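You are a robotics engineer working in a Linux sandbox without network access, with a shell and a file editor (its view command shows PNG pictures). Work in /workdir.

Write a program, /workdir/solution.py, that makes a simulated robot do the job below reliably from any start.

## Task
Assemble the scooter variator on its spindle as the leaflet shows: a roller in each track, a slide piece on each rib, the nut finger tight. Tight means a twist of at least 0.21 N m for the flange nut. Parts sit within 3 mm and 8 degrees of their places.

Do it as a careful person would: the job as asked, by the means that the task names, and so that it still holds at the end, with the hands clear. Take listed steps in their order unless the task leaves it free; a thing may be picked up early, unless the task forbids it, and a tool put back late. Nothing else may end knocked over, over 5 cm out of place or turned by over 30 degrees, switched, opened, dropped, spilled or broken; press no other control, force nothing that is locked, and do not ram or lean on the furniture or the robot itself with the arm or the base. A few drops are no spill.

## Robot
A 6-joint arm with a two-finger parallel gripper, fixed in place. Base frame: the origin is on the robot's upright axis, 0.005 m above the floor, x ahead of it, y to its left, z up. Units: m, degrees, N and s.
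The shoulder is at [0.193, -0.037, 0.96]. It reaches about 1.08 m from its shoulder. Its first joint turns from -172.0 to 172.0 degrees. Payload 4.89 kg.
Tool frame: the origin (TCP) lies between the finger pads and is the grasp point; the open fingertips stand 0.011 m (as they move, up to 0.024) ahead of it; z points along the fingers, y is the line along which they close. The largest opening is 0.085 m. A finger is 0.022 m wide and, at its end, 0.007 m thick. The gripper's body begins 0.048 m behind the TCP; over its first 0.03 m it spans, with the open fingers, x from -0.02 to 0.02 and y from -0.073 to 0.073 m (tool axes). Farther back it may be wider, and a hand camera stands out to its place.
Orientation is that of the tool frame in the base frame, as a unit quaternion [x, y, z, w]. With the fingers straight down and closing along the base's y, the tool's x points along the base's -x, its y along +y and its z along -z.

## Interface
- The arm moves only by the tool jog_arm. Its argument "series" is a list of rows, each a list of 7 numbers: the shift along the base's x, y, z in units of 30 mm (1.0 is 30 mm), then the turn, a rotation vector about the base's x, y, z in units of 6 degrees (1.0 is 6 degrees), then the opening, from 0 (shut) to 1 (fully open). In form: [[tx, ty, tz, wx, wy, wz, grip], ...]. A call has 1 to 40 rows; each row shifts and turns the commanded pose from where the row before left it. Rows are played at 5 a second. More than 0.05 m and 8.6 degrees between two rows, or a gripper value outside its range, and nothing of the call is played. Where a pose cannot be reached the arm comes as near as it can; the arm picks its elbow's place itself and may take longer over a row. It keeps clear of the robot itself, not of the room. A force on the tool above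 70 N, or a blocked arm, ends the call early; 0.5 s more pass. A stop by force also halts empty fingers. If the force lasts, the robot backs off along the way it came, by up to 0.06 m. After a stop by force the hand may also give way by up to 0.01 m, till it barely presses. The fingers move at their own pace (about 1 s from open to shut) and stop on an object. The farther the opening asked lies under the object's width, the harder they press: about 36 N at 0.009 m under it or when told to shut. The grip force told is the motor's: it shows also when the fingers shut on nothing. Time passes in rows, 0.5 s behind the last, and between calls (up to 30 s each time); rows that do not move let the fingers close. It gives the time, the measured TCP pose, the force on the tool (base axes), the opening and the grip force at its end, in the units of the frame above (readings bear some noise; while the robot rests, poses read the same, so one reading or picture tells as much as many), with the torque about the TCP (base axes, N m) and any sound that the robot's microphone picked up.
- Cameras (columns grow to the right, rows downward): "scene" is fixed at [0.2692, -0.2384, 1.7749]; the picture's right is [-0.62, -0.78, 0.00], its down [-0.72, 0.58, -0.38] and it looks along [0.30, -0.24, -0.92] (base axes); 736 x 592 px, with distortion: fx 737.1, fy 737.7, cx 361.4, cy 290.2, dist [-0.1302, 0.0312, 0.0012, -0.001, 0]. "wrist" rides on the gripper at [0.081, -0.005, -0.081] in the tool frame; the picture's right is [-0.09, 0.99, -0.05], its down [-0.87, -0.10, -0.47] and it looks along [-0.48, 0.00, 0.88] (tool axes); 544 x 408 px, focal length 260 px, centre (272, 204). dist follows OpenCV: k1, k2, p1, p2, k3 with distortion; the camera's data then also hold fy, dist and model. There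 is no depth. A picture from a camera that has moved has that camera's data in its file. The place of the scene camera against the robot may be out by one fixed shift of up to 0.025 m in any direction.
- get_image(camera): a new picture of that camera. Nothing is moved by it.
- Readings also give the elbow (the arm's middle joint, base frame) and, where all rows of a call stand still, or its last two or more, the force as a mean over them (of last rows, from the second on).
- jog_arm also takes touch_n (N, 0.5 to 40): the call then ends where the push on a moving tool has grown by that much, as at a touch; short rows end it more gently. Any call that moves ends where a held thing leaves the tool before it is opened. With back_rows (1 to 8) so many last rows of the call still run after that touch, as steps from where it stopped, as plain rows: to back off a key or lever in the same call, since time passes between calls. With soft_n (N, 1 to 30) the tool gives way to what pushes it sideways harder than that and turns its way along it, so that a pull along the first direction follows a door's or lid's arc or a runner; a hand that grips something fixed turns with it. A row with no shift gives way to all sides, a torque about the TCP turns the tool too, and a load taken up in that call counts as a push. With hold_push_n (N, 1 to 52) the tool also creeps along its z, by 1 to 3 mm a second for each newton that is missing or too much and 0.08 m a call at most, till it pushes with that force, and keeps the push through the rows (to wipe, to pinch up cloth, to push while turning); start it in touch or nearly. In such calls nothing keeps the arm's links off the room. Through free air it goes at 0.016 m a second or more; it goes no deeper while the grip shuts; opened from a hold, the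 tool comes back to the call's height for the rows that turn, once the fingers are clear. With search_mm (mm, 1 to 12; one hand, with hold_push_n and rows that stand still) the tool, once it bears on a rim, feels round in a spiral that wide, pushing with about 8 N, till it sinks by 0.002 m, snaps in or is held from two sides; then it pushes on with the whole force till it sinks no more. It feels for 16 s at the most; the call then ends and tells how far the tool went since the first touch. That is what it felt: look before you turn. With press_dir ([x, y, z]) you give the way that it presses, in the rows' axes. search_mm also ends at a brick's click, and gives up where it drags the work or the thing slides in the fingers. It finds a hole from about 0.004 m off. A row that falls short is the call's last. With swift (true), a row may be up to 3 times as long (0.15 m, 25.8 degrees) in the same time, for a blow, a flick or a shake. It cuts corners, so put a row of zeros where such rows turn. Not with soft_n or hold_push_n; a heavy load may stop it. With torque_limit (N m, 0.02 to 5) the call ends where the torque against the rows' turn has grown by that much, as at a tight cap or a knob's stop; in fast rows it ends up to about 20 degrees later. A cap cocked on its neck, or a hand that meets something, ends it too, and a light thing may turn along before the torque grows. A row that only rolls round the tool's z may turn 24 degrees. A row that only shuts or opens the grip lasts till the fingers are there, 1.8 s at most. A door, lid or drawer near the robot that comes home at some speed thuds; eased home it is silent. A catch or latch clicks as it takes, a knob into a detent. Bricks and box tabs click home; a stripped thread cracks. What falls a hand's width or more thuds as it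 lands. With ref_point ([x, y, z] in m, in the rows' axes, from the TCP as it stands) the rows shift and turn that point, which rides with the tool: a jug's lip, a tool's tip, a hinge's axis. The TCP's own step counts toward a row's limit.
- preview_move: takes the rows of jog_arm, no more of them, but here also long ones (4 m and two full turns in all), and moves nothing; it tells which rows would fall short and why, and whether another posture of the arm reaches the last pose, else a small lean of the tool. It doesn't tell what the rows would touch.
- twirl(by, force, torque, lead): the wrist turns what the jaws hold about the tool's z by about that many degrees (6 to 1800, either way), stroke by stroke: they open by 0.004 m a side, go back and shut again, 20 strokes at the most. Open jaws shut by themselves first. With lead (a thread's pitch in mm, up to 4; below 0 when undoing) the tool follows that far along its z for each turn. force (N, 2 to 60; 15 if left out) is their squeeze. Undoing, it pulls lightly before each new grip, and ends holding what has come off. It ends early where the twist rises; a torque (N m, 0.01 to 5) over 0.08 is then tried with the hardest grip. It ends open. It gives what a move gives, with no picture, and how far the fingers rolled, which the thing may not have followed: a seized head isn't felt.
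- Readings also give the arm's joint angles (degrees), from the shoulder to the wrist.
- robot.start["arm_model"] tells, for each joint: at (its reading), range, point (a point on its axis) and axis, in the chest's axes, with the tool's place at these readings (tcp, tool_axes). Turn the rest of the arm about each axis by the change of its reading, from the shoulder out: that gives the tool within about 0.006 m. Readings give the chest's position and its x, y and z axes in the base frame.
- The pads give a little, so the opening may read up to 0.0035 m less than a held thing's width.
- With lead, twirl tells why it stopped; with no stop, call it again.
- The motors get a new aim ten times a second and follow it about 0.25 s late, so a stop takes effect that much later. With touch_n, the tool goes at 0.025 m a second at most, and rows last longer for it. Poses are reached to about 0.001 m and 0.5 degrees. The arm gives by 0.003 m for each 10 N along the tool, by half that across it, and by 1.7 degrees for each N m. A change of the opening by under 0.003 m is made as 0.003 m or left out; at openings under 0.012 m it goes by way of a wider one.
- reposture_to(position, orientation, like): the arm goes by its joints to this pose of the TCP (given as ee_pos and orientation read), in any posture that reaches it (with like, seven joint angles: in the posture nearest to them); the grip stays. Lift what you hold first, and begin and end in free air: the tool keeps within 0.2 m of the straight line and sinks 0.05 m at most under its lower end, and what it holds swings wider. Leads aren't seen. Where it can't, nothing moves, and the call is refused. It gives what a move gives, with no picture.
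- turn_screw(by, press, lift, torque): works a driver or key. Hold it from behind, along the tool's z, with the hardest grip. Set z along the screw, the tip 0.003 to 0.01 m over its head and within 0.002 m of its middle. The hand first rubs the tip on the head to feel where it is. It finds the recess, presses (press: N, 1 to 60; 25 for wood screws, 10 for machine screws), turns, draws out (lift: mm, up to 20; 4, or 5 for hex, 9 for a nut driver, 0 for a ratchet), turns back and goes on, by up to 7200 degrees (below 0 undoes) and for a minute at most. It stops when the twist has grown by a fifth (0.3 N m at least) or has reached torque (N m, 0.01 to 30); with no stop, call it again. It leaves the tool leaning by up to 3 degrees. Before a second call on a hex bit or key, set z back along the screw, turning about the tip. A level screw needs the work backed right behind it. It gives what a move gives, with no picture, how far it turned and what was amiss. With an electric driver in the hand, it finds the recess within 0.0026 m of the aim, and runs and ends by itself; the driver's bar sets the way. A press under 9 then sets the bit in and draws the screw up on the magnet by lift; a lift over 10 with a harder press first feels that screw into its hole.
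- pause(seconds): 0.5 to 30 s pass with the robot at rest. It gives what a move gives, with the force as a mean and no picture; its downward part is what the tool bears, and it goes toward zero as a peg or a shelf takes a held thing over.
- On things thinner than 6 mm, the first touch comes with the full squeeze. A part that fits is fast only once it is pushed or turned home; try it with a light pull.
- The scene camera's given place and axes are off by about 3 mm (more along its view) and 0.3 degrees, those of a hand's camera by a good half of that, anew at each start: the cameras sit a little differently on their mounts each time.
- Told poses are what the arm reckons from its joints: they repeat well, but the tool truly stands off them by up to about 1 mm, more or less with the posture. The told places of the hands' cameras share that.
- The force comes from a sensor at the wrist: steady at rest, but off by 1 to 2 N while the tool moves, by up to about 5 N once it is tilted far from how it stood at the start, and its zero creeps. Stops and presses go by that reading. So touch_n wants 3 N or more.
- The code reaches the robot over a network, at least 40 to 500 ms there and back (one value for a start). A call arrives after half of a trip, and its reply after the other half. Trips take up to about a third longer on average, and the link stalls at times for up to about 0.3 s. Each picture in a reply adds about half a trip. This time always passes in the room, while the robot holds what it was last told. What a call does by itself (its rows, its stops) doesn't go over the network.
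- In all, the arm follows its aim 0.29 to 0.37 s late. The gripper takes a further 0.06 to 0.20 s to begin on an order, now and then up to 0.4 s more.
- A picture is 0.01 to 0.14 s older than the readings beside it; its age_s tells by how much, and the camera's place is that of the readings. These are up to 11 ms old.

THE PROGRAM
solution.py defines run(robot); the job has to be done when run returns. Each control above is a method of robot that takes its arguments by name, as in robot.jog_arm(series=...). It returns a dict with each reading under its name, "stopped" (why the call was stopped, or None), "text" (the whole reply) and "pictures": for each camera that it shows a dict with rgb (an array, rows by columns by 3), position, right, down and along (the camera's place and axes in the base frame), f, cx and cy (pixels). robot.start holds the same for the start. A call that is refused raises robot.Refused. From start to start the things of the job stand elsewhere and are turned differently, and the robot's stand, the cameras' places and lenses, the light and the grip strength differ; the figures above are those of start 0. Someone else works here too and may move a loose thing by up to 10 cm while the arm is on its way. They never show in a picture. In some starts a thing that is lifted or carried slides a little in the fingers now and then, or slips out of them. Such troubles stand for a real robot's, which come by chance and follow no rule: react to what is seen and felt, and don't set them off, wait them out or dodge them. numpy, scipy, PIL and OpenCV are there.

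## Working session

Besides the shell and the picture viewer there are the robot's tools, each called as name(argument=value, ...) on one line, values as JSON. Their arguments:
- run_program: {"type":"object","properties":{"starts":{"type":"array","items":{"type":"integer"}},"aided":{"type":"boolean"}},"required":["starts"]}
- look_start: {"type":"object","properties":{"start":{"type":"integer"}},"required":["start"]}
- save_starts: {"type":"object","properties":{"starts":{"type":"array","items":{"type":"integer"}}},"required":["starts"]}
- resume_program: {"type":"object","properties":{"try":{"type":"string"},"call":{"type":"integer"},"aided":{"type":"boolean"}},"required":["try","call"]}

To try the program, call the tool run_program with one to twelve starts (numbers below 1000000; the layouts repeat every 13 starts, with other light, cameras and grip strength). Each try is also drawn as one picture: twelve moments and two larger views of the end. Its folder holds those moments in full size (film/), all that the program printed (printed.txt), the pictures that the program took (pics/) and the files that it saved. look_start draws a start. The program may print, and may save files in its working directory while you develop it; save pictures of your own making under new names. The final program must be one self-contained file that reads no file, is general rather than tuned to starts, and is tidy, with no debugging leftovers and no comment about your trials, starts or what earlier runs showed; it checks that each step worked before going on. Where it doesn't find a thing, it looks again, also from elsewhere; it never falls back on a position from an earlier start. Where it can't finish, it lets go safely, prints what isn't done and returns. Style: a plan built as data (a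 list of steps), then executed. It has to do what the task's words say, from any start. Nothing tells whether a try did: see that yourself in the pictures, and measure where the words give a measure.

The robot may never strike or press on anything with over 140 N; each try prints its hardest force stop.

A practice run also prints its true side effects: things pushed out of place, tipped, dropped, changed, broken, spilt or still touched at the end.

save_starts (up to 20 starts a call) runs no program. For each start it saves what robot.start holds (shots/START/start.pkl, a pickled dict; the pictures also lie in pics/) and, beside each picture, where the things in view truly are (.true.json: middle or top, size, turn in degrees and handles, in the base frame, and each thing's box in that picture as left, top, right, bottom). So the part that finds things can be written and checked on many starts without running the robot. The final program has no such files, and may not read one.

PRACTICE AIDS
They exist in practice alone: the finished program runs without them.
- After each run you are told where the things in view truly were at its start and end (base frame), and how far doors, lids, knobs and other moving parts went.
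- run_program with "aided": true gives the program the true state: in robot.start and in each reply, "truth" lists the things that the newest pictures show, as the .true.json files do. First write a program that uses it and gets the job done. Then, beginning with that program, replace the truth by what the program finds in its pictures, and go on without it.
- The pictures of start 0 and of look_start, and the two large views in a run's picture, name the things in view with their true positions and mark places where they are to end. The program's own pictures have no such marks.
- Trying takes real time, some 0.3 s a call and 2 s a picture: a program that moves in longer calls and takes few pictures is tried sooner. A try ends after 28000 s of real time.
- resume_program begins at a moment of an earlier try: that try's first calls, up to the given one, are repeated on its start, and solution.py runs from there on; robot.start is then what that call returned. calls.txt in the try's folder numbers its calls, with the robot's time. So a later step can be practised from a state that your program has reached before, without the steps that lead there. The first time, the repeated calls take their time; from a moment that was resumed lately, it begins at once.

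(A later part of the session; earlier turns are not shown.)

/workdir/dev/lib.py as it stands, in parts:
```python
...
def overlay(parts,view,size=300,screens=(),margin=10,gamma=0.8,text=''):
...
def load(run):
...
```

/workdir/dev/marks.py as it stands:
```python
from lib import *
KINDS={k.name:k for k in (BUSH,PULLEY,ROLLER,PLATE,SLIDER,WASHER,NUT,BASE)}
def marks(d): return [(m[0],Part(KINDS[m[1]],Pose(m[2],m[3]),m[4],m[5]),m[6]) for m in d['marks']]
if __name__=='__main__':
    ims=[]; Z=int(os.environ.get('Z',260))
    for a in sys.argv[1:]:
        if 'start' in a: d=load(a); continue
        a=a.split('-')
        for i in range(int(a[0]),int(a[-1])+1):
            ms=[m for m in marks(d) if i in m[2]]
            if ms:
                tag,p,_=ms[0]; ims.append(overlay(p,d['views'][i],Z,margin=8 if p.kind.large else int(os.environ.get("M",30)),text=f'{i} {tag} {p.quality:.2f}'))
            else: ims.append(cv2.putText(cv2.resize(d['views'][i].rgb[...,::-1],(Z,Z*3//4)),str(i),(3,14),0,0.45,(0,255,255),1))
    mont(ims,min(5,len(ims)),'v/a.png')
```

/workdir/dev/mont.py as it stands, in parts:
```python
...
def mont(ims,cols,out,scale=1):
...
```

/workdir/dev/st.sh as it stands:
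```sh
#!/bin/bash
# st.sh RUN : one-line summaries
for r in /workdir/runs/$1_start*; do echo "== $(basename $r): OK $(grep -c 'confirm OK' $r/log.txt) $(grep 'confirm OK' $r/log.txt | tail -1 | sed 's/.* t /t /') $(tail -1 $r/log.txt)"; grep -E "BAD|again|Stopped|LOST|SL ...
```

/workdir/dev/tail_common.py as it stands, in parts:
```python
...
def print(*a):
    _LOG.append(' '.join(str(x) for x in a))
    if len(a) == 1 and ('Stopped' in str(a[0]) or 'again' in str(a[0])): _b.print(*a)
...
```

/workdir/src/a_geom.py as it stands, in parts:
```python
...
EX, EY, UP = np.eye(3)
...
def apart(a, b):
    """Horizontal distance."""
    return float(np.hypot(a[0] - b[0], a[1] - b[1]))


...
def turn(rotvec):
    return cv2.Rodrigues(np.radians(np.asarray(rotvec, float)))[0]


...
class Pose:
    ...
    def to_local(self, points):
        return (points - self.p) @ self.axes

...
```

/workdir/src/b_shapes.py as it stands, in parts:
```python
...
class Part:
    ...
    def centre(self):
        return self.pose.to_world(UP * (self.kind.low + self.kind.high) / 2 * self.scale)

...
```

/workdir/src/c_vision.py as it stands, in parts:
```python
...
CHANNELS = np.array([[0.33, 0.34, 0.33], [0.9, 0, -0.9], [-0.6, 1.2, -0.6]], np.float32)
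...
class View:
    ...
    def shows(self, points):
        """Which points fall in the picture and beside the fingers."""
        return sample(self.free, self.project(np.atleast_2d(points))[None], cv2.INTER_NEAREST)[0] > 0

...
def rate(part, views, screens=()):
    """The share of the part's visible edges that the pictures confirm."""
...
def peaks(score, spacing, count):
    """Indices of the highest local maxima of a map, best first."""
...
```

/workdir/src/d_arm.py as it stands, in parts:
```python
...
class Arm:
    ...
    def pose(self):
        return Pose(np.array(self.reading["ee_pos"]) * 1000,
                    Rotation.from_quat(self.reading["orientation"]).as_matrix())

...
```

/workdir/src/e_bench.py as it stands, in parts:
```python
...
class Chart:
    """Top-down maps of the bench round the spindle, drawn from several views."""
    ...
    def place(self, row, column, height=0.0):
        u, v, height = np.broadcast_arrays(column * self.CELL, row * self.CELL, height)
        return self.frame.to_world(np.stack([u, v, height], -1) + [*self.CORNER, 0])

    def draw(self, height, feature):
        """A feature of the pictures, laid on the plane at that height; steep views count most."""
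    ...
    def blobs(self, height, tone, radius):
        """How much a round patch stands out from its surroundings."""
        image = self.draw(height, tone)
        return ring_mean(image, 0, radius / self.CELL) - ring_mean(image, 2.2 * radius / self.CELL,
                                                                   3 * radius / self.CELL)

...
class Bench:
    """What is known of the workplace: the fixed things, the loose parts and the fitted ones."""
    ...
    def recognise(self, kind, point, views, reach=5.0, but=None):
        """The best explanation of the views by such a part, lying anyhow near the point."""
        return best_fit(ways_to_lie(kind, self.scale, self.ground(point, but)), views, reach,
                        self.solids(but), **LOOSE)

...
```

run_program(starts=[26,27,29,30,33,38], aided=true)

```text
start 26: the program ran to its end; ended at 1137 s after 688 calls; force stops 0; side effects: none; picture: runs/019_start26/film.png
truly, at the start (base frame, m): steel drive bush middle [0.586, -0.378, 0.752], turned -45.0 degrees; sliding pulley middle [0.801, -0.302, 0.754], turned -142.0 degrees; green roller middle [0.571, -0.734, 0.743], turned 92.0 degrees; green roller middle [0.578, -0.437, 0.743], turned 111.0 degrees; green roller middle [0.639, -0.581, 0.743], turned -100.0 degrees; green roller middle [0.735, -0.324, 0.743], turned 19.0 degrees; green roller middle [0.464, -0.704, 0.743], turned 125.0 degrees; green roller middle [0.693, -0.295, 0.743], turned -176.0 degrees; gold ramp plate middle [0.845, -0.398, 0.742], turned -64.0 degrees; white slide piece middle [0.737, -0.534, 0.743], turned 177.0 degrees; white slide piece middle [0.662, -0.313, 0.743], turned 65.0 degrees; white slide piece middle [0.648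, -0.28, 0.743], turned -17.0 degrees; black thrust washer middle [0.513, -0.529, 0.748], turned -158.0 degrees; flange nut middle [0.519, -0.37, 0.741], turned -50.0 degrees
truly, at the end (base frame, m): sliding pulley middle [0.692, -0.441, 0.793], turned -144.0 degrees; green roller middle [0.689, -0.418, 0.793], turned -85.0 degrees; gold ramp plate middle [0.692, -0.441, 0.814], turned -24.0 degrees; white slide piece middle [0.677, -0.474, 0.811], turned -115.0 degrees; white slide piece middle [0.671, -0.41, 0.811], turned 126.0 degrees; white slide piece middle [0.729, -0.437, 0.811], turned 6.0 degrees; black thrust washer middle [0.692, -0.441, 0.822], turned 110.0 degrees; flange nut middle [0.717, -0.599, 0.746], turned 94.0 degrees; scooter variator leaflet middle [0.844, -0.647, 0.875], turned -142.0 degrees
thrust washer onto the spindle: the part slipped out of the fingers; trying again
thrust washer onto the spindle: the fingers met something on the way down; trying again
thrust washer onto the spindle: the fingers met something on the way down; trying again
thrust washer onto the spindle: the fingers met something on the way down; trying again
thrust washer onto the spindle: the fingers met something on the way down; trying again
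flange nut on and finger tight: the part slipped out of the fingers; trying again
Stopped: no flange nut could be found and taken

start 27: the program ran to its end; ended at 395 s after 191 calls; force stops 0; side effects: none; picture: runs/019_start27/film.png
truly, at the start (base frame, m): steel drive bush middle [0.787, -0.077, 0.764], turned 10.0 degrees; sliding pulley middle [0.686, 0.299, 0.766], turned 136.0 degrees; green roller middle [0.869, 0.126, 0.755], turned 58.0 degrees; green roller middle [0.666, 0.2, 0.755], turned 177.0 degrees; green roller middle [0.697, -0.172, 0.755], turned 112.0 degrees; green roller middle [0.567, 0.05, 0.755], turned -171.0 degrees; green roller middle [0.758, -0.112, 0.755], turned -134.0 degrees; green roller middle [0.843, 0.051, 0.755], turned 169.0 degrees; gold ramp plate middle [0.835, 0.359, 0.754], turned 45.0 degrees; white slide piece middle [0.653, -0.061, 0.765], turned -161.0 degrees; white slide piece middle [0.545, -0.018, 0.755], turned 156.0 degrees; white slide piece middle [0.599, 0.316, 0.755], turned 56.0 degrees; black thrust washer middle [0.695, -0.035, 0.762], turned -109.0 degrees; flange nut middle [0.643, 0.421, 0.753], turned 150.0 degrees
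truly, at the end (base frame, m): steel drive bush middle [0.767, 0.109, 0.76], turned -6.0 degrees; sliding pulley middle [0.686, 0.299, 0.766], turned 136.0 degrees; green roller middle [0.869, 0.126, 0.755], turned 58.0 degrees; green roller middle [0.666, 0.2, 0.755], turned 177.0 degrees; green roller middle [0.697, -0.172, 0.755], turned 112.0 degrees; green roller middle [0.567, 0.05, 0.755], turned -171.0 degrees; green roller middle [0.843, 0.051, 0.755], turned 169.0 degrees; gold ramp plate middle [0.835, 0.359, 0.754], turned 45.0 degrees; white slide piece middle [0.653, -0.061, 0.765], turned -161.0 degrees; white slide piece middle [0.545, -0.018, 0.755], turned 156.0 degrees; white slide piece middle [0.62, 0.16, 0.753], turned 34.0 degrees; black thrust washer middle [0.695, -0.035, 0.762], turned -109.0 degrees; flange nut middle [0.643, 0.421, 0.753], turned 150.0 degrees; scooter variator leaflet middle [0.992, 0.084, 0.878], turned -99.0 degrees
drive bush onto the spindle: the part slipped out of the fingers; trying again
Stopped: no drive bush could be found and taken

start 29: the program ran to its end; ended at 728 s after 344 calls; force stops 1, the hardest at 72 N; side effects: none; picture: runs/019_start29/film.png
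truly, at the start (base frame, m): steel drive bush middle [0.696, 0.168, 0.761], turned -45.0 degrees; sliding pulley middle [0.629, 0.222, 0.764], turned 151.0 degrees; green roller middle [0.719, -0.013, 0.762], turned 49.0 degrees; green roller middle [0.62, -0.136, 0.752], turned -49.0 degrees; green roller middle [0.703, -0.156, 0.752], turned -19.0 degrees; green roller middle [0.872, -0.157, 0.752], turned 28.0 degrees; green roller middle [0.874, 0.196, 0.752], turned -44.0 degrees; green roller middle [0.686, 0.068, 0.752], turned 174.0 degrees; gold ramp plate middle [0.855, 0.305, 0.751], turned 137.0 degrees; white slide piece middle [0.658, 0.134, 0.752], turned -35.0 degrees; white slide piece middle [0.78, 0.254, 0.752], turned 41.0 degrees; white slide piece middle [0.917, 0.156, 0.752], turned 104.0 degrees; black thrust washer middle [0.713, -0.103, 0.757], turned -87.0 degrees; flange nut middle [0.612, 0.083, 0.75], turned -162.0 degrees
truly, at the end (base frame, m): steel drive bush middle [0.763, 0.008, 0.764], turned 151.0 degrees; sliding pulley middle [0.704, 0.247, 0.764], turned -94.0 degrees; green roller middle [0.719, -0.013, 0.762], turned 49.0 degrees; green roller middle [0.62, -0.136, 0.752], turned -49.0 degrees; green roller middle [0.703, -0.156, 0.752], turned -19.0 degrees; green roller middle [0.872, -0.157, 0.752], turned 28.0 degrees; green roller middle [0.874, 0.196, 0.752], turned -44.0 degrees; green roller middle [0.686, 0.068, 0.752], turned 174.0 degrees; gold ramp plate middle [0.855, 0.305, 0.751], turned 137.0 degrees; white slide piece middle [0.658, 0.134, 0.752], turned -35.0 degrees; white slide piece middle [0.78, 0.254, 0.752], turned 41.0 degrees; white slide piece middle [0.917, 0.156, 0.752], turned 104.0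 degrees; black thrust washer middle [0.713, -0.103, 0.757], turned -87.0 degrees; flange nut middle [0.612, 0.083, 0.75], turned -162.0 degrees; scooter variator leaflet middle [1.055, 0.072, 0.878], turned -105.0 degrees
drive bush onto the spindle: the part slipped out of the fingers; trying again
drive bush onto the spindle: the fingers met something on the way down; trying again
Stopped: no drive bush could be found and taken

start 30: the program ran to its end; ended at 406 s after 191 calls; force stops 0; side effects: none; picture: runs/019_start30/film.png
truly, at the start (base frame, m): steel drive bush middle [0.62, 0.097, 0.758], turned 99.0 degrees; sliding pulley middle [0.633, 0.399, 0.761], turned -140.0 degrees; green roller middle [0.725, 0.079, 0.759], turned 56.0 degrees; green roller middle [0.77, 0.164, 0.759], turned 6.0 degrees; green roller middle [0.925, 0.155, 0.749], turned -106.0 degrees; green roller middle [0.914, -0.042, 0.749], turned 133.0 degrees; green roller middle [0.619, 0.181, 0.749], turned -61.0 degrees; green roller middle [0.833, 0.33, 0.755], turned -138.0 degrees; gold ramp plate middle [0.88, 0.398, 0.748], turned -92.0 degrees; white slide piece middle [0.686, 0.208, 0.749], turned -70.0 degrees; white slide piece middle [0.853, 0.269, 0.755], turned -35.0 degrees; white slide piece middle [0.696, 0.244, 0.749], turned 109.0 degrees; black thrust washer middle [0.751, 0.037, 0.755], turned -99.0 degrees; flange nut middle [0.686, 0.305, 0.747], turned -3.0 degrees
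truly, at the end (base frame, m): steel drive bush middle [0.949, 0.159, 0.751], turned 17.0 degrees; sliding pulley middle [0.633, 0.399, 0.761], turned -140.0 degrees; green roller middle [0.725, 0.079, 0.759], turned 56.0 degrees; green roller middle [0.77, 0.164, 0.759], turned 6.0 degrees; green roller middle [0.925, 0.155, 0.749], turned -106.0 degrees; green roller middle [0.914, -0.042, 0.749], turned 133.0 degrees; green roller middle [0.619, 0.181, 0.749], turned -61.0 degrees; green roller middle [0.833, 0.33, 0.755], turned -138.0 degrees; gold ramp plate middle [0.88, 0.398, 0.748], turned -92.0 degrees; white slide piece middle [0.686, 0.208, 0.749], turned -70.0 degrees; white slide piece middle [0.912, 0.22, 0.749], turned -50.0 degrees; white slide piece middle [0.696, 0.244, 0.749], turned 109.0 degrees; black thrust washer middle [0.751, 0.037, 0.755], turned -99.0 degrees; flange nut middle [0.686, 0.305, 0.747], turned -3.0 degrees; scooter variator leaflet middle [1.065, 0.205, 0.864], turned -94.0 degrees
drive bush onto the spindle: the part slipped out of the fingers; trying again
Stopped: no drive bush could be found and taken

start 33: the program ran to its end; ended at 398 s after 196 calls; force stops 0; side effects: none; picture: runs/019_start33/film.png
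truly, at the start (base frame, m): steel drive bush middle [0.684, 0.228, 0.751], turned -46.0 degrees; sliding pulley middle [0.73, 0.341, 0.754], turned 169.0 degrees; green roller middle [0.62, 0.099, 0.742], turned -2.0 degrees; green roller middle [0.818, 0.015, 0.752], turned -10.0 degrees; green roller middle [0.656, -0.16, 0.742], turned -165.0 degrees; green roller middle [0.835, 0.293, 0.742], turned 35.0 degrees; green roller middle [0.92, 0.195, 0.742], turned 1.0 degrees; green roller middle [0.865, 0.216, 0.748], turned 18.0 degrees; gold ramp plate middle [0.84, 0.358, 0.741], turned -30.0 degrees; white slide piece middle [0.656, 0.259, 0.742], turned 134.0 degrees; white slide piece middle [0.663, -0.104, 0.742], turned -94.0 degrees; white slide piece middle [0.656, 0.147, 0.742], turned -94.0 degrees; black thrust washer middle [0.778, 0.046, 0.748], turned -113.0 degrees; flange nut middle [0.692, 0.186, 0.74], turned -144.0 degrees
truly, at the end (base frame, m): steel drive bush middle [0.813, 0.192, 0.79], turned -93.0 degrees; sliding pulley middle [0.813, 0.192, 0.793], turned 46.0 degrees; green roller middle [0.62, 0.099, 0.742], turned -2.0 degrees; green roller middle [0.818, 0.015, 0.752], turned -10.0 degrees; green roller middle [0.656, -0.16, 0.742], turned -165.0 degrees; green roller middle [0.835, 0.293, 0.742], turned 35.0 degrees; green roller middle [0.92, 0.195, 0.742], turned 1.0 degrees; green roller middle [0.865, 0.216, 0.748], turned 18.0 degrees; gold ramp plate middle [0.84, 0.358, 0.741], turned -30.0 degrees; white slide piece middle [0.656, 0.259, 0.742], turned 134.0 degrees; white slide piece middle [0.663, -0.104, 0.742], turned -94.0 degrees; white slide piece middle [0.656, 0.147, 0.742], turned -94.0 degrees; black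 thrust washer middle [0.778, 0.046, 0.748], turned -113.0 degrees; flange nut middle [0.692, 0.186, 0.74], turned -144.0 degrees; scooter variator leaflet middle [1.065, 0.114, 0.857], turned -95.0 degrees
sliding pulley over the bush: the part slipped out of the fingers; trying again
Stopped: no sliding pulley could be found and taken

start 38: the program ran to its end; ended at 1551 s after 915 calls; force stops 0; side effects: none; picture: runs/019_start38/film.png
truly, at the start (base frame, m): steel drive bush middle [0.762, -0.033, 0.766], turned -61.0 degrees; sliding pulley middle [0.705, 0.481, 0.768], turned 100.0 degrees; green roller middle [0.909, 0.014, 0.756], turned -167.0 degrees; green roller middle [0.636, 0.026, 0.756], turned 21.0 degrees; green roller middle [0.877, 0.226, 0.756], turned 108.0 degrees; green roller middle [0.883, 0.544, 0.756], turned 49.0 degrees; green roller middle [0.857, 0.266, 0.767], turned 119.0 degrees; green roller middle [0.804, 0.271, 0.762], turned -89.0 degrees; gold ramp plate middle [0.809, 0.434, 0.755], turned -103.0 degrees; white slide piece middle [0.83, 0.221, 0.767], turned 60.0 degrees; white slide piece middle [0.628, 0.356, 0.757], turned 115.0 degrees; white slide piece middle [0.629, 0.112, 0.757], turned -73.0 degrees; black thrust washer middle [0.829, 0.179, 0.763], turned -62.0 degrees; flange nut middle [0.709, 0.296, 0.755], turned -163.0 degrees
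truly, at the end (base frame, m): steel drive bush middle [0.806, 0.323, 0.805], turned -33.0 degrees; sliding pulley middle [0.806, 0.323, 0.807], turned 26.0 degrees; green roller middle [0.805, 0.302, 0.807], turned 86.0 degrees; green roller middle [0.788, 0.336, 0.809], turned 138.0 degrees; green roller middle [0.834, 0.304, 0.815], turned -34.0 degrees; green roller middle [0.807, 0.346, 0.807], turned 86.0 degrees; green roller middle [0.822, 0.312, 0.809], turned -124.0 degrees; green roller middle [0.786, 0.314, 0.807], turned 26.0 degrees; gold ramp plate middle [0.81, 0.434, 0.755], turned -104.0 degrees; white slide piece middle [0.83, 0.221, 0.767], turned 60.0 degrees; white slide piece middle [0.628, 0.356, 0.757], turned 115.0 degrees; white slide piece middle [0.629, 0.112, 0.757], turned -73.0 degrees; black thrust washer middle [0.829, 0.179, 0.763], turned -62.0 degrees; flange nut middle [0.709, 0.296, 0.755], turned -163.0 degrees; scooter variator leaflet middle [1.076, 0.281, 0.877], turned -105.0 degrees
sliding pulley over the bush: the part slipped out of the fingers; trying again
roller 1 into a track: the part slipped out of the fingers; trying again
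roller 3 into a track: the part slipped out of the fingers; trying again
roller 3 into a track: the part does not sit in its seat; trying again
roller 4 into a track: the roller lies where the fingers cannot take it; trying again
roller 4 into a track: the roller lies where the fingers cannot take it; trying again
roller 4 into a track: the roller lies where the fingers cannot take it; trying again
roller 4 into a track: the roller lies where the fingers cannot take it; trying again
roller 4 into a track: the roller lies where the fingers cannot take it; trying again
roller 4 into a track: the roller lies where the fingers cannot take it; trying again
roller 4 into a track: the roller lies where the fingers cannot take it; trying again
roller 4 into a track: the roller lies where the fingers cannot take it; trying again
Stopped: 8 attempts came to nothing
```

```bash
cd /workdir && sed -i 's/|search|/|/' dev/st.sh && for r in runs/019_*; do echo == $r; grep -E "DROP|again|Stopped|BAD|Error|set down" $r/log.txt | sed 's/; trying again//; s/ t [0-9.]*$//' | grep -v "slipped out" | cut -c1-110 | uniq -c | head -24; done
```

```text
== runs/019_start26
      1    STOP stopped in row 3: it sank and bears again, or is held from two sides; the commanded pose is now the me
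      1   search [-0.69  0.63  1.14] stopped in row 3: it sank and bears again, or is held from two sides; the command
      1 DROP again thrust washer [-2. -3.  0.] 93
      4 thrust washer onto the spindle: the fingers met something on the way down
      1 DROP again flange nut [  2. -14.   0.] 141
      1 Stopped: no flange nut could be found and taken
== runs/019_start27
      1   set down [  45.   -120.     16.19] left -0.2 lean [-25.  41.   0.] drop -0.9
      1 Stopped: no drive bush could be found and taken
== runs/019_start29
      1 DROP again drive bush [ 1. -8.  0.] 16
      1   set down [-105.    -75.     17.17] left 58.1 lean [-45.  17.   0.] drop 58.0
      1 drive bush onto the spindle: the fingers met something on the way down
      1 Stopped: no drive bush could be found and taken
== runs/019_start30
      1   set down [ 45.  120.    8.4] left 2.0 lean [0. 0. 0.] drop 1.3
      1 DROP again drive bush [13. -6.  0.] 17
      1   confirm BAD e bush [23, 24] q 0.12 [ 1.89 -3.02 -0.48] lean 1.8 r 3.6 z 37.6
      1   confirm BAD e bush [25, 26] q 0.11 [-2.65 -1.79 -0.33] lean 2.4 r 3.7 z 37.7
      1   confirm BAD e bush [27, 28] q 0.08 [-1.15 -2.49 -0.25] lean 1.0 r 2.9 z 37.8
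      1 Stopped: no drive bush could be found and taken
== runs/019_start33
      1 DROP again sliding pulley [14.  4.  0.] 20
      1   confirm BAD pulley [26, 27] q 0.31 [ 0.49 -0.04  1.55] lean 1.5 r 0.4 z 38.6
      1   confirm BAD pulley [28, 29] q 0.33 [0.47 0.09 1.44] lean 1.2 r 0.4 z 38.5
      1   confirm BAD pulley [30, 31] q 0.32 [ 0.57 -0.24  1.49] lean 1.6 r 0.2 z 38.6
      1 Stopped: no sliding pulley could be found and taken
== runs/019_start38
      1 DROP again roller [-4. -7.  0.] 35
      1   confirm BAD roller [41, 42] q 0.84 [ 0.75 -0.17  2.56] lean 36.7 r 20.6 z 59.1
      1   confirm BAD roller [43, 44] q 0.72 [ 0.67 -0.2   2.09] lean 33.4 r 20.6 z 58.7
      1   confirm BAD roller [45, 46] q 0.79 [1.05 0.14 3.18] lean 33.4 r 20.5 z 59.7
      1   confirm BAD roller [55, 56] q 0.82 [ 1.24 -0.28  2.65] lean 35.5 r 20.8 z 59.2
      1   confirm BAD roller [57, 58] q 0.81 [ 1.17 -0.57  2.54] lean 37.4 r 20.7 z 59.1
      1   confirm BAD roller [59, 60] q 0.79 [ 1.42 -0.65  2.7 ] lean 32.2 r 20.4 z 59.3
      1   confirm BAD roller [69, 70] q 0.81 [ 1.07 -0.25  2.32] lean 38.9 r 20.6 z 58.9
      1   confirm BAD roller [71, 72] q 0.80 [1.28 0.22 3.08] lean 36.4 r 20.7 z 59.7
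      1   confirm BAD roller [73, 74] q 0.79 [ 1.42 -0.26  2.31] lean 32.6 r 20.4 z 58.9
      1 DROP again roller [ 0. -0.  0.] 79
      1   confirm BAD roller [85, 86] q 0.58 [-4.12  0.81  5.94] lean 32.3 r 18.8 z 62.4
      1   confirm BAD roller [87, 88] q 0.62 [-3.32  2.42  2.17] lean 10.4 r 18.6 z 58.8
      1   confirm BAD roller [89, 90] q 0.61 [-3.1   1.96  0.88] lean 11.3 r 19.0 z 57.5
      1   confirm BAD roller [91, 92] q 0.74 [ 0.75 -0.22  2.19] lean 37.3 r 20.7 z 58.8
      1   confirm BAD roller [93, 94] q 0.72 [ 0.88 -0.13  2.03] lean 32.3 r 20.6 z 58.6
      1   confirm BAD roller [95, 96] q 0.82 [ 0.66 -0.02  2.06] lean 38.8 r 20.9 z 58.7
      1   confirm BAD roller [101, 102] q 0.45 [-2.2   2.22  1.46] lean 38.5 r 19.4 z 58.1
      1   confirm BAD roller [103, 104] q 0.46 [-3.17  0.57  2.18] lean 5.3 r 19.5 z 58.8
      1   confirm BAD roller [105, 106] q 0.43 [-1.67 -0.03  0.67] lean 4.8 r 21.0 z 57.3
      1 roller 3 into a track: the part does not sit in its seat
      1   confirm BAD roller [113, 114] q 0.82 [ 0.57 -0.3   2.29] lean 37.6 r 20.7 z 58.9
      1   confirm BAD roller [115, 116] q 0.78 [ 0.61 -0.26  1.96] lean 36.7 r 20.7 z 58.6
      1   confirm BAD roller [117, 118] q 0.82 [ 0.93 -0.15  2.54] lean 35.6 r 20.5 z 59.1
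```

```bash
cd /workdir && for s in 27 29 30; do echo == $s; sed -n '4,$p' runs/019_start$s/log.txt | grep -vE "^     |confirm" | sed 's/np.float64//g; s/before.*//; s/; the commanded pose is now the measured one//' | cut -c1-150 | head -22; done
```

```text
== 27
inspect drive bush [10, 11] q 0.75 moved [-0.22 -0.3   0.31] foot 0.0 lean 0.7 tilt 1
pick drive bush final True lean [-0. -0.  0.] roll 1 open 26.6 tips 15.4
  left 0.1 width 18.3 view 12 q 0.67 
   STOP stopped in row 13: the held thing left the tool 77.0
LOST stopped in row 13: the held thing left the tool 77.0 [ 49.11  16.1  137.58]
drive bush onto the spindle: the part slipped out of the fingers; trying again
stock [('drive ', (0.43)), ('slide ', (0.51))] 14 of 14
inspect drive bush [19, 20] q 0.26 moved [10.35  5.67  0.76] foot -0.2 lean 0.9 tilt 89
stock [('drive ', (0.44)), ('slide ', (0.49))] 14 of 14
inspect drive bush [27, 28] q 0.46 moved [  1.8  -13.15   0.33] foot -0.5 lean 1.5 tilt 88
  not level 0.32
pick drive bush final False lean [ 32. -18.   0.] roll 57 open 26.6 tips 1.6
  left -0.3 width 9.7 view 29 q 0.37 
  set down [  45.   -120.     16.19] left -0.2 lean [-25.  41.   0.] drop -0.9
inspect drive bush [30, 31] q 0.29 moved [ 5.24 -8.23 -7.16] foot -0.6 lean 1.2 tilt 89
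stock [('drive ', (0.52))] 14 of 14
inspect drive bush [38, 39] q 0.23 moved [-9.96  4.08  0.14] foot -0.7 lean 2.4 tilt 92
stock [('drive ', (0.5))] 14 of 14
inspect drive bush [46, 47] q 0.25 moved [-9.72  3.54  0.03] foot -1.1 lean 2.9 tilt 93
stock [('drive ', (0.56))] 14 of 14
inspect drive bush [54, 55] q 0.24 moved [-8.25  4.   -0.76] foot -1.6 lean 3.5 tilt 93
stock [('drive ', (0.48))] 14 of 14
== 29
inspect drive bush [10, 11, 12, 13] q 0.78 moved [-0.07 -0.04 -0.22] foot 0.1 lean 0.2 tilt 0
pick drive bush final True lean [ 0. -0.  0.] roll 0 open 27.7 tips 16.3
  left 0.2 width 19.2 view 14 q 0.65 
  in hand 15 [-0.08 -0.09  0.02] [-0.    0.12  0.01] q 0.61 0.62 px 0.2 open 19.2 
DROP again drive bush [ 1. -8.  0.] 16
LOST None 96.0 [  7.33   2.04 156.74]
drive bush onto the spindle: the part slipped out of the fingers; trying again
stock [('drive ', (0.48))] 14 of 14
inspect drive bush [22, 23] q 0.34 moved [-1.16  3.33 -5.69] foot 17.9 lean 3.6 tilt 94
stock [] 14 of 14
inspect drive bush [30, 31] q 0.17 moved [12.86  1.32  8.74] foot 0.4 lean 3.0 tilt 3
stock [('drive ', (0.47))] 14 of 14
inspect drive bush [38, 39] q 0.27 moved [ 9.12 -3.08 -6.55] foot 17.6 lean 1.9 tilt 92
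stock [('drive ', (0.45))] 14 of 14
inspect drive bush [46, 47] q 0.36 moved [-1.    3.41 -5.31] foot 20.0 lean 1.8 tilt 92
stock [] 14 of 14
inspect drive bush [54, 55] q 0.31 moved [-5.48 11.39  0.13] foot -0.1 lean 0.1 tilt 90
stock [] 14 of 14
inspect drive bush [62, 63] q 0.21 moved [-15.9    0.73  -0.78] foot -2.3 lean 2.5 tilt 93
stock [('drive ', (0.47))] 14 of 14
inspect drive bush [70, 71] q 0.43 moved [-3.03  3.39 -5.7 ] foot 18.6 lean 1.1 tilt 89
pick drive bush final False lean [ 22. -27.   0.] roll 40 open 35.9 tips 26.6
== 30
inspect slide piece [10, 11] q 0.84 moved [ 0.45 -0.38  1.29] foot 7.6 lean 0.6 tilt 1
  slot [ 0.01 -0.11 -0.17  0.44] [10, 11]
pick slide piece final False lean [-0. -0.  0.] roll 151 open 20.8 tips 17.9
  left 0.6 width 10.1 view 12 q 0.26 
  set down [ 45.  120.    8.4] left 2.0 lean [0. 0. 0.] drop 1.3
inspect drive bush [13, 14] q 0.64 moved [0.   0.38 0.01] foot 0.1 lean 0.4 tilt 0
pick drive bush final True lean [ 0. -0.  0.] roll 3 open 28.0 tips 16.6
  left 0.6 width 19.4 view 15 q 0.53 
  in hand 16 [ 0.19 -0.02 -0.55] [-0.   -0.89 -0.03] q 0.51 0.53 px 0.4 open 19.4 
DROP again drive bush [13. -6.  0.] 17
LOST None 133.0 [  5.48  13.3  158.45]
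drive bush onto the spindle: the part slipped out of the fingers; trying again
stock [] 13 of 14
stock [] 13 of 14
stock [] 13 of 14
stock [] 13 of 14
stock [] 13 of 14
stock [] 13 of 14
stock [] 13 of 14
stock [] 13 of 14
stock [] 13 of 14
Stopped: no drive bush could be found and taken
```

```bash
cd /workdir/dev && cat > t_true.py <<'E'
from marks import *
# t_true.py RUN name idx... : crops round the true place, with the best fit there
ims=[]; Z=int(os.environ.get('Z',220))
args=sys.argv[1:]
for run,name,ix in zip(args[::3],args[1::3],args[2::3]):
    d=load(run); a,b=map(int,ix.split('-')); V=d['views'][a:b+1]; k=next(k for n,k in KINDS.items() if name in n)
    t=next(x for v in V for x in v.truth if name in x['name']); c=np.array(t['centre'])*1000
    be=Bench(d['base'],d['views'][:10]); V=[v for v in V if v.shows(c)[0]]
    p=be.recognise(k,c,V,6); print(run,be.frame.to_local(c),t['size'],'fit',p.centre()-c,'tilt %.0f q %.2f'%(p.pose.tilt,p.quality))
    for v in (V+V)[:6]: ims.append(overlay(p,v,Z,margin=12,text=f'{v.index} {rate(p,[v]):.2f}'))
mont(ims,6,'/workdir/v/a.png')
E
python t_true.py 019_start27 bush 13-18 019_start29 bush 16-21 019_start30 bush 17-22 019_start26 nut 141-146
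```

```text
019_start27 [70.5  33.84 13.38] [0.019, 0.019, 0.032] fit [-0.27  0.2  -2.52] tilt 98 q 0.48
019_start29 [128.38   2.27  20.84] [0.02, 0.02, 0.034] fit [-0.65 -0.54 -1.29] tilt 91 q 0.60
019_start30 [103.32 158.32  10.65] [0.02, 0.02, 0.035] fit [-3.43 -7.05 -2.64] tilt 99 q 0.47
019_start26 [ 74.29 141.88  12.06] [0.024, 0.024, 0.012] fit [-0.44  0.35 -1.93] tilt 104 q 0.52
```

View /workdir/v/a.png

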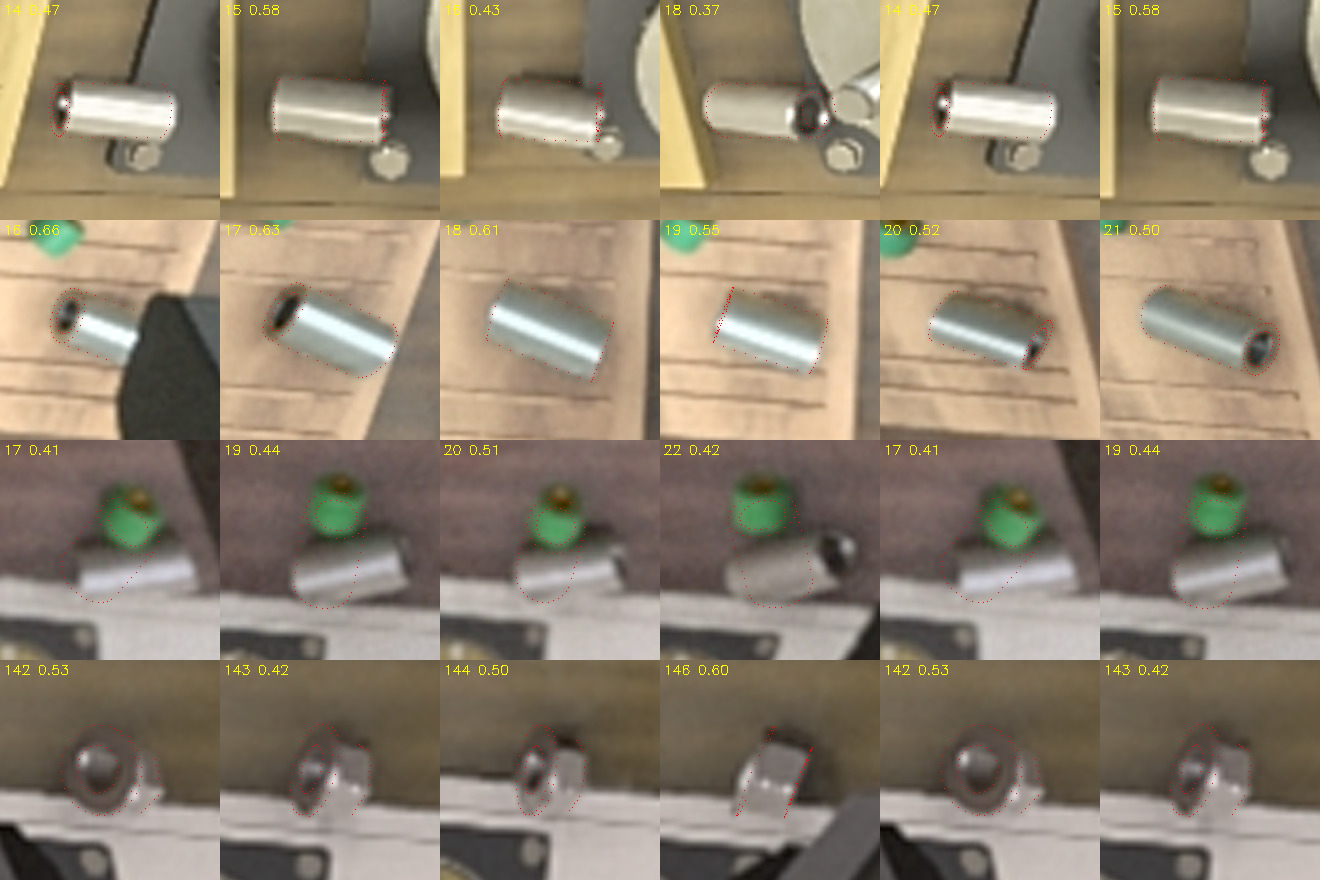

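```bash
cd /workdir/dev && cat > t_novel.py <<'E'
from marks import *
ims=[]
args=sys.argv[1:]
def odd(c): return c.blobs(12, lambda rgb: np.log(rgb + 12) @ (CHANNELS.T * np.float32([1, 3, 3])), 8)
for run,name,ix in zip(args[::3],args[1::3],args[2::3]):
    d=load(run); a,b=map(int,ix.split('-')); V=d['views'][a:b+1]
    t=next(x for v in V for x in v.truth if name in x['name']); c=np.array(t['centre'])*1000
    fr=Pose(d['base'].pose.p,turn(UP*d['base'].pose.yaw)); c0,c1=Chart(fr,d['views'][:6]),Chart(fr,V); o0,o1=odd(c0),odd(c1)
    n=np.minimum(np.linalg.norm(o1,axis=2),np.linalg.norm(o1-o0,axis=2))
    print(run,[(round(float(n[p]),2),round(apart(c1.place(*p),c))) for p in peaks(n,12,8)])
    ims.append(cv2.resize(np.uint8(c1.draw(12,lambda x:x)[::-1,:,::-1]),None,fx=.6,fy=.6)); ims.append(cv2.resize(cv2.cvtColor(np.uint8(np.clip(n[::-1]*400,0,255)),cv2.COLOR_GRAY2BGR),None,fx=.6,fy=.6))
mont(ims,4,'/workdir/v/a.png')
E
python t_novel.py 019_start27 bush 13-18 019_start29 bush 16-21 019_start30 bush 17-22 019_start26 nut 141-146
```

```text
019_start27 [(3.79, 533), (3.19, 447), (3.11, 401), (3.02, 403), (2.82, 452), (2.8, 393), (2.62, 413), (2.61, 432)]
019_start29 [(3.86, 505), (3.25, 491), (2.83, 532), (2.81, 549), (2.8, 386), (2.78, 494), (2.77, 477), (2.52, 552)]
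019_start30 [(3.52, 560), (2.72, 398), (2.6, 457), (2.4, 390), (2.36, 405), (2.25, 407), (2.24, 402), (2.21, 415)]
019_start26 [(3.6, 451), (3.57, 608), (3.47, 394), (3.18, 474), (3.17, 348), (3.13, 472), (3.11, 470), (3.1, 452)]
```

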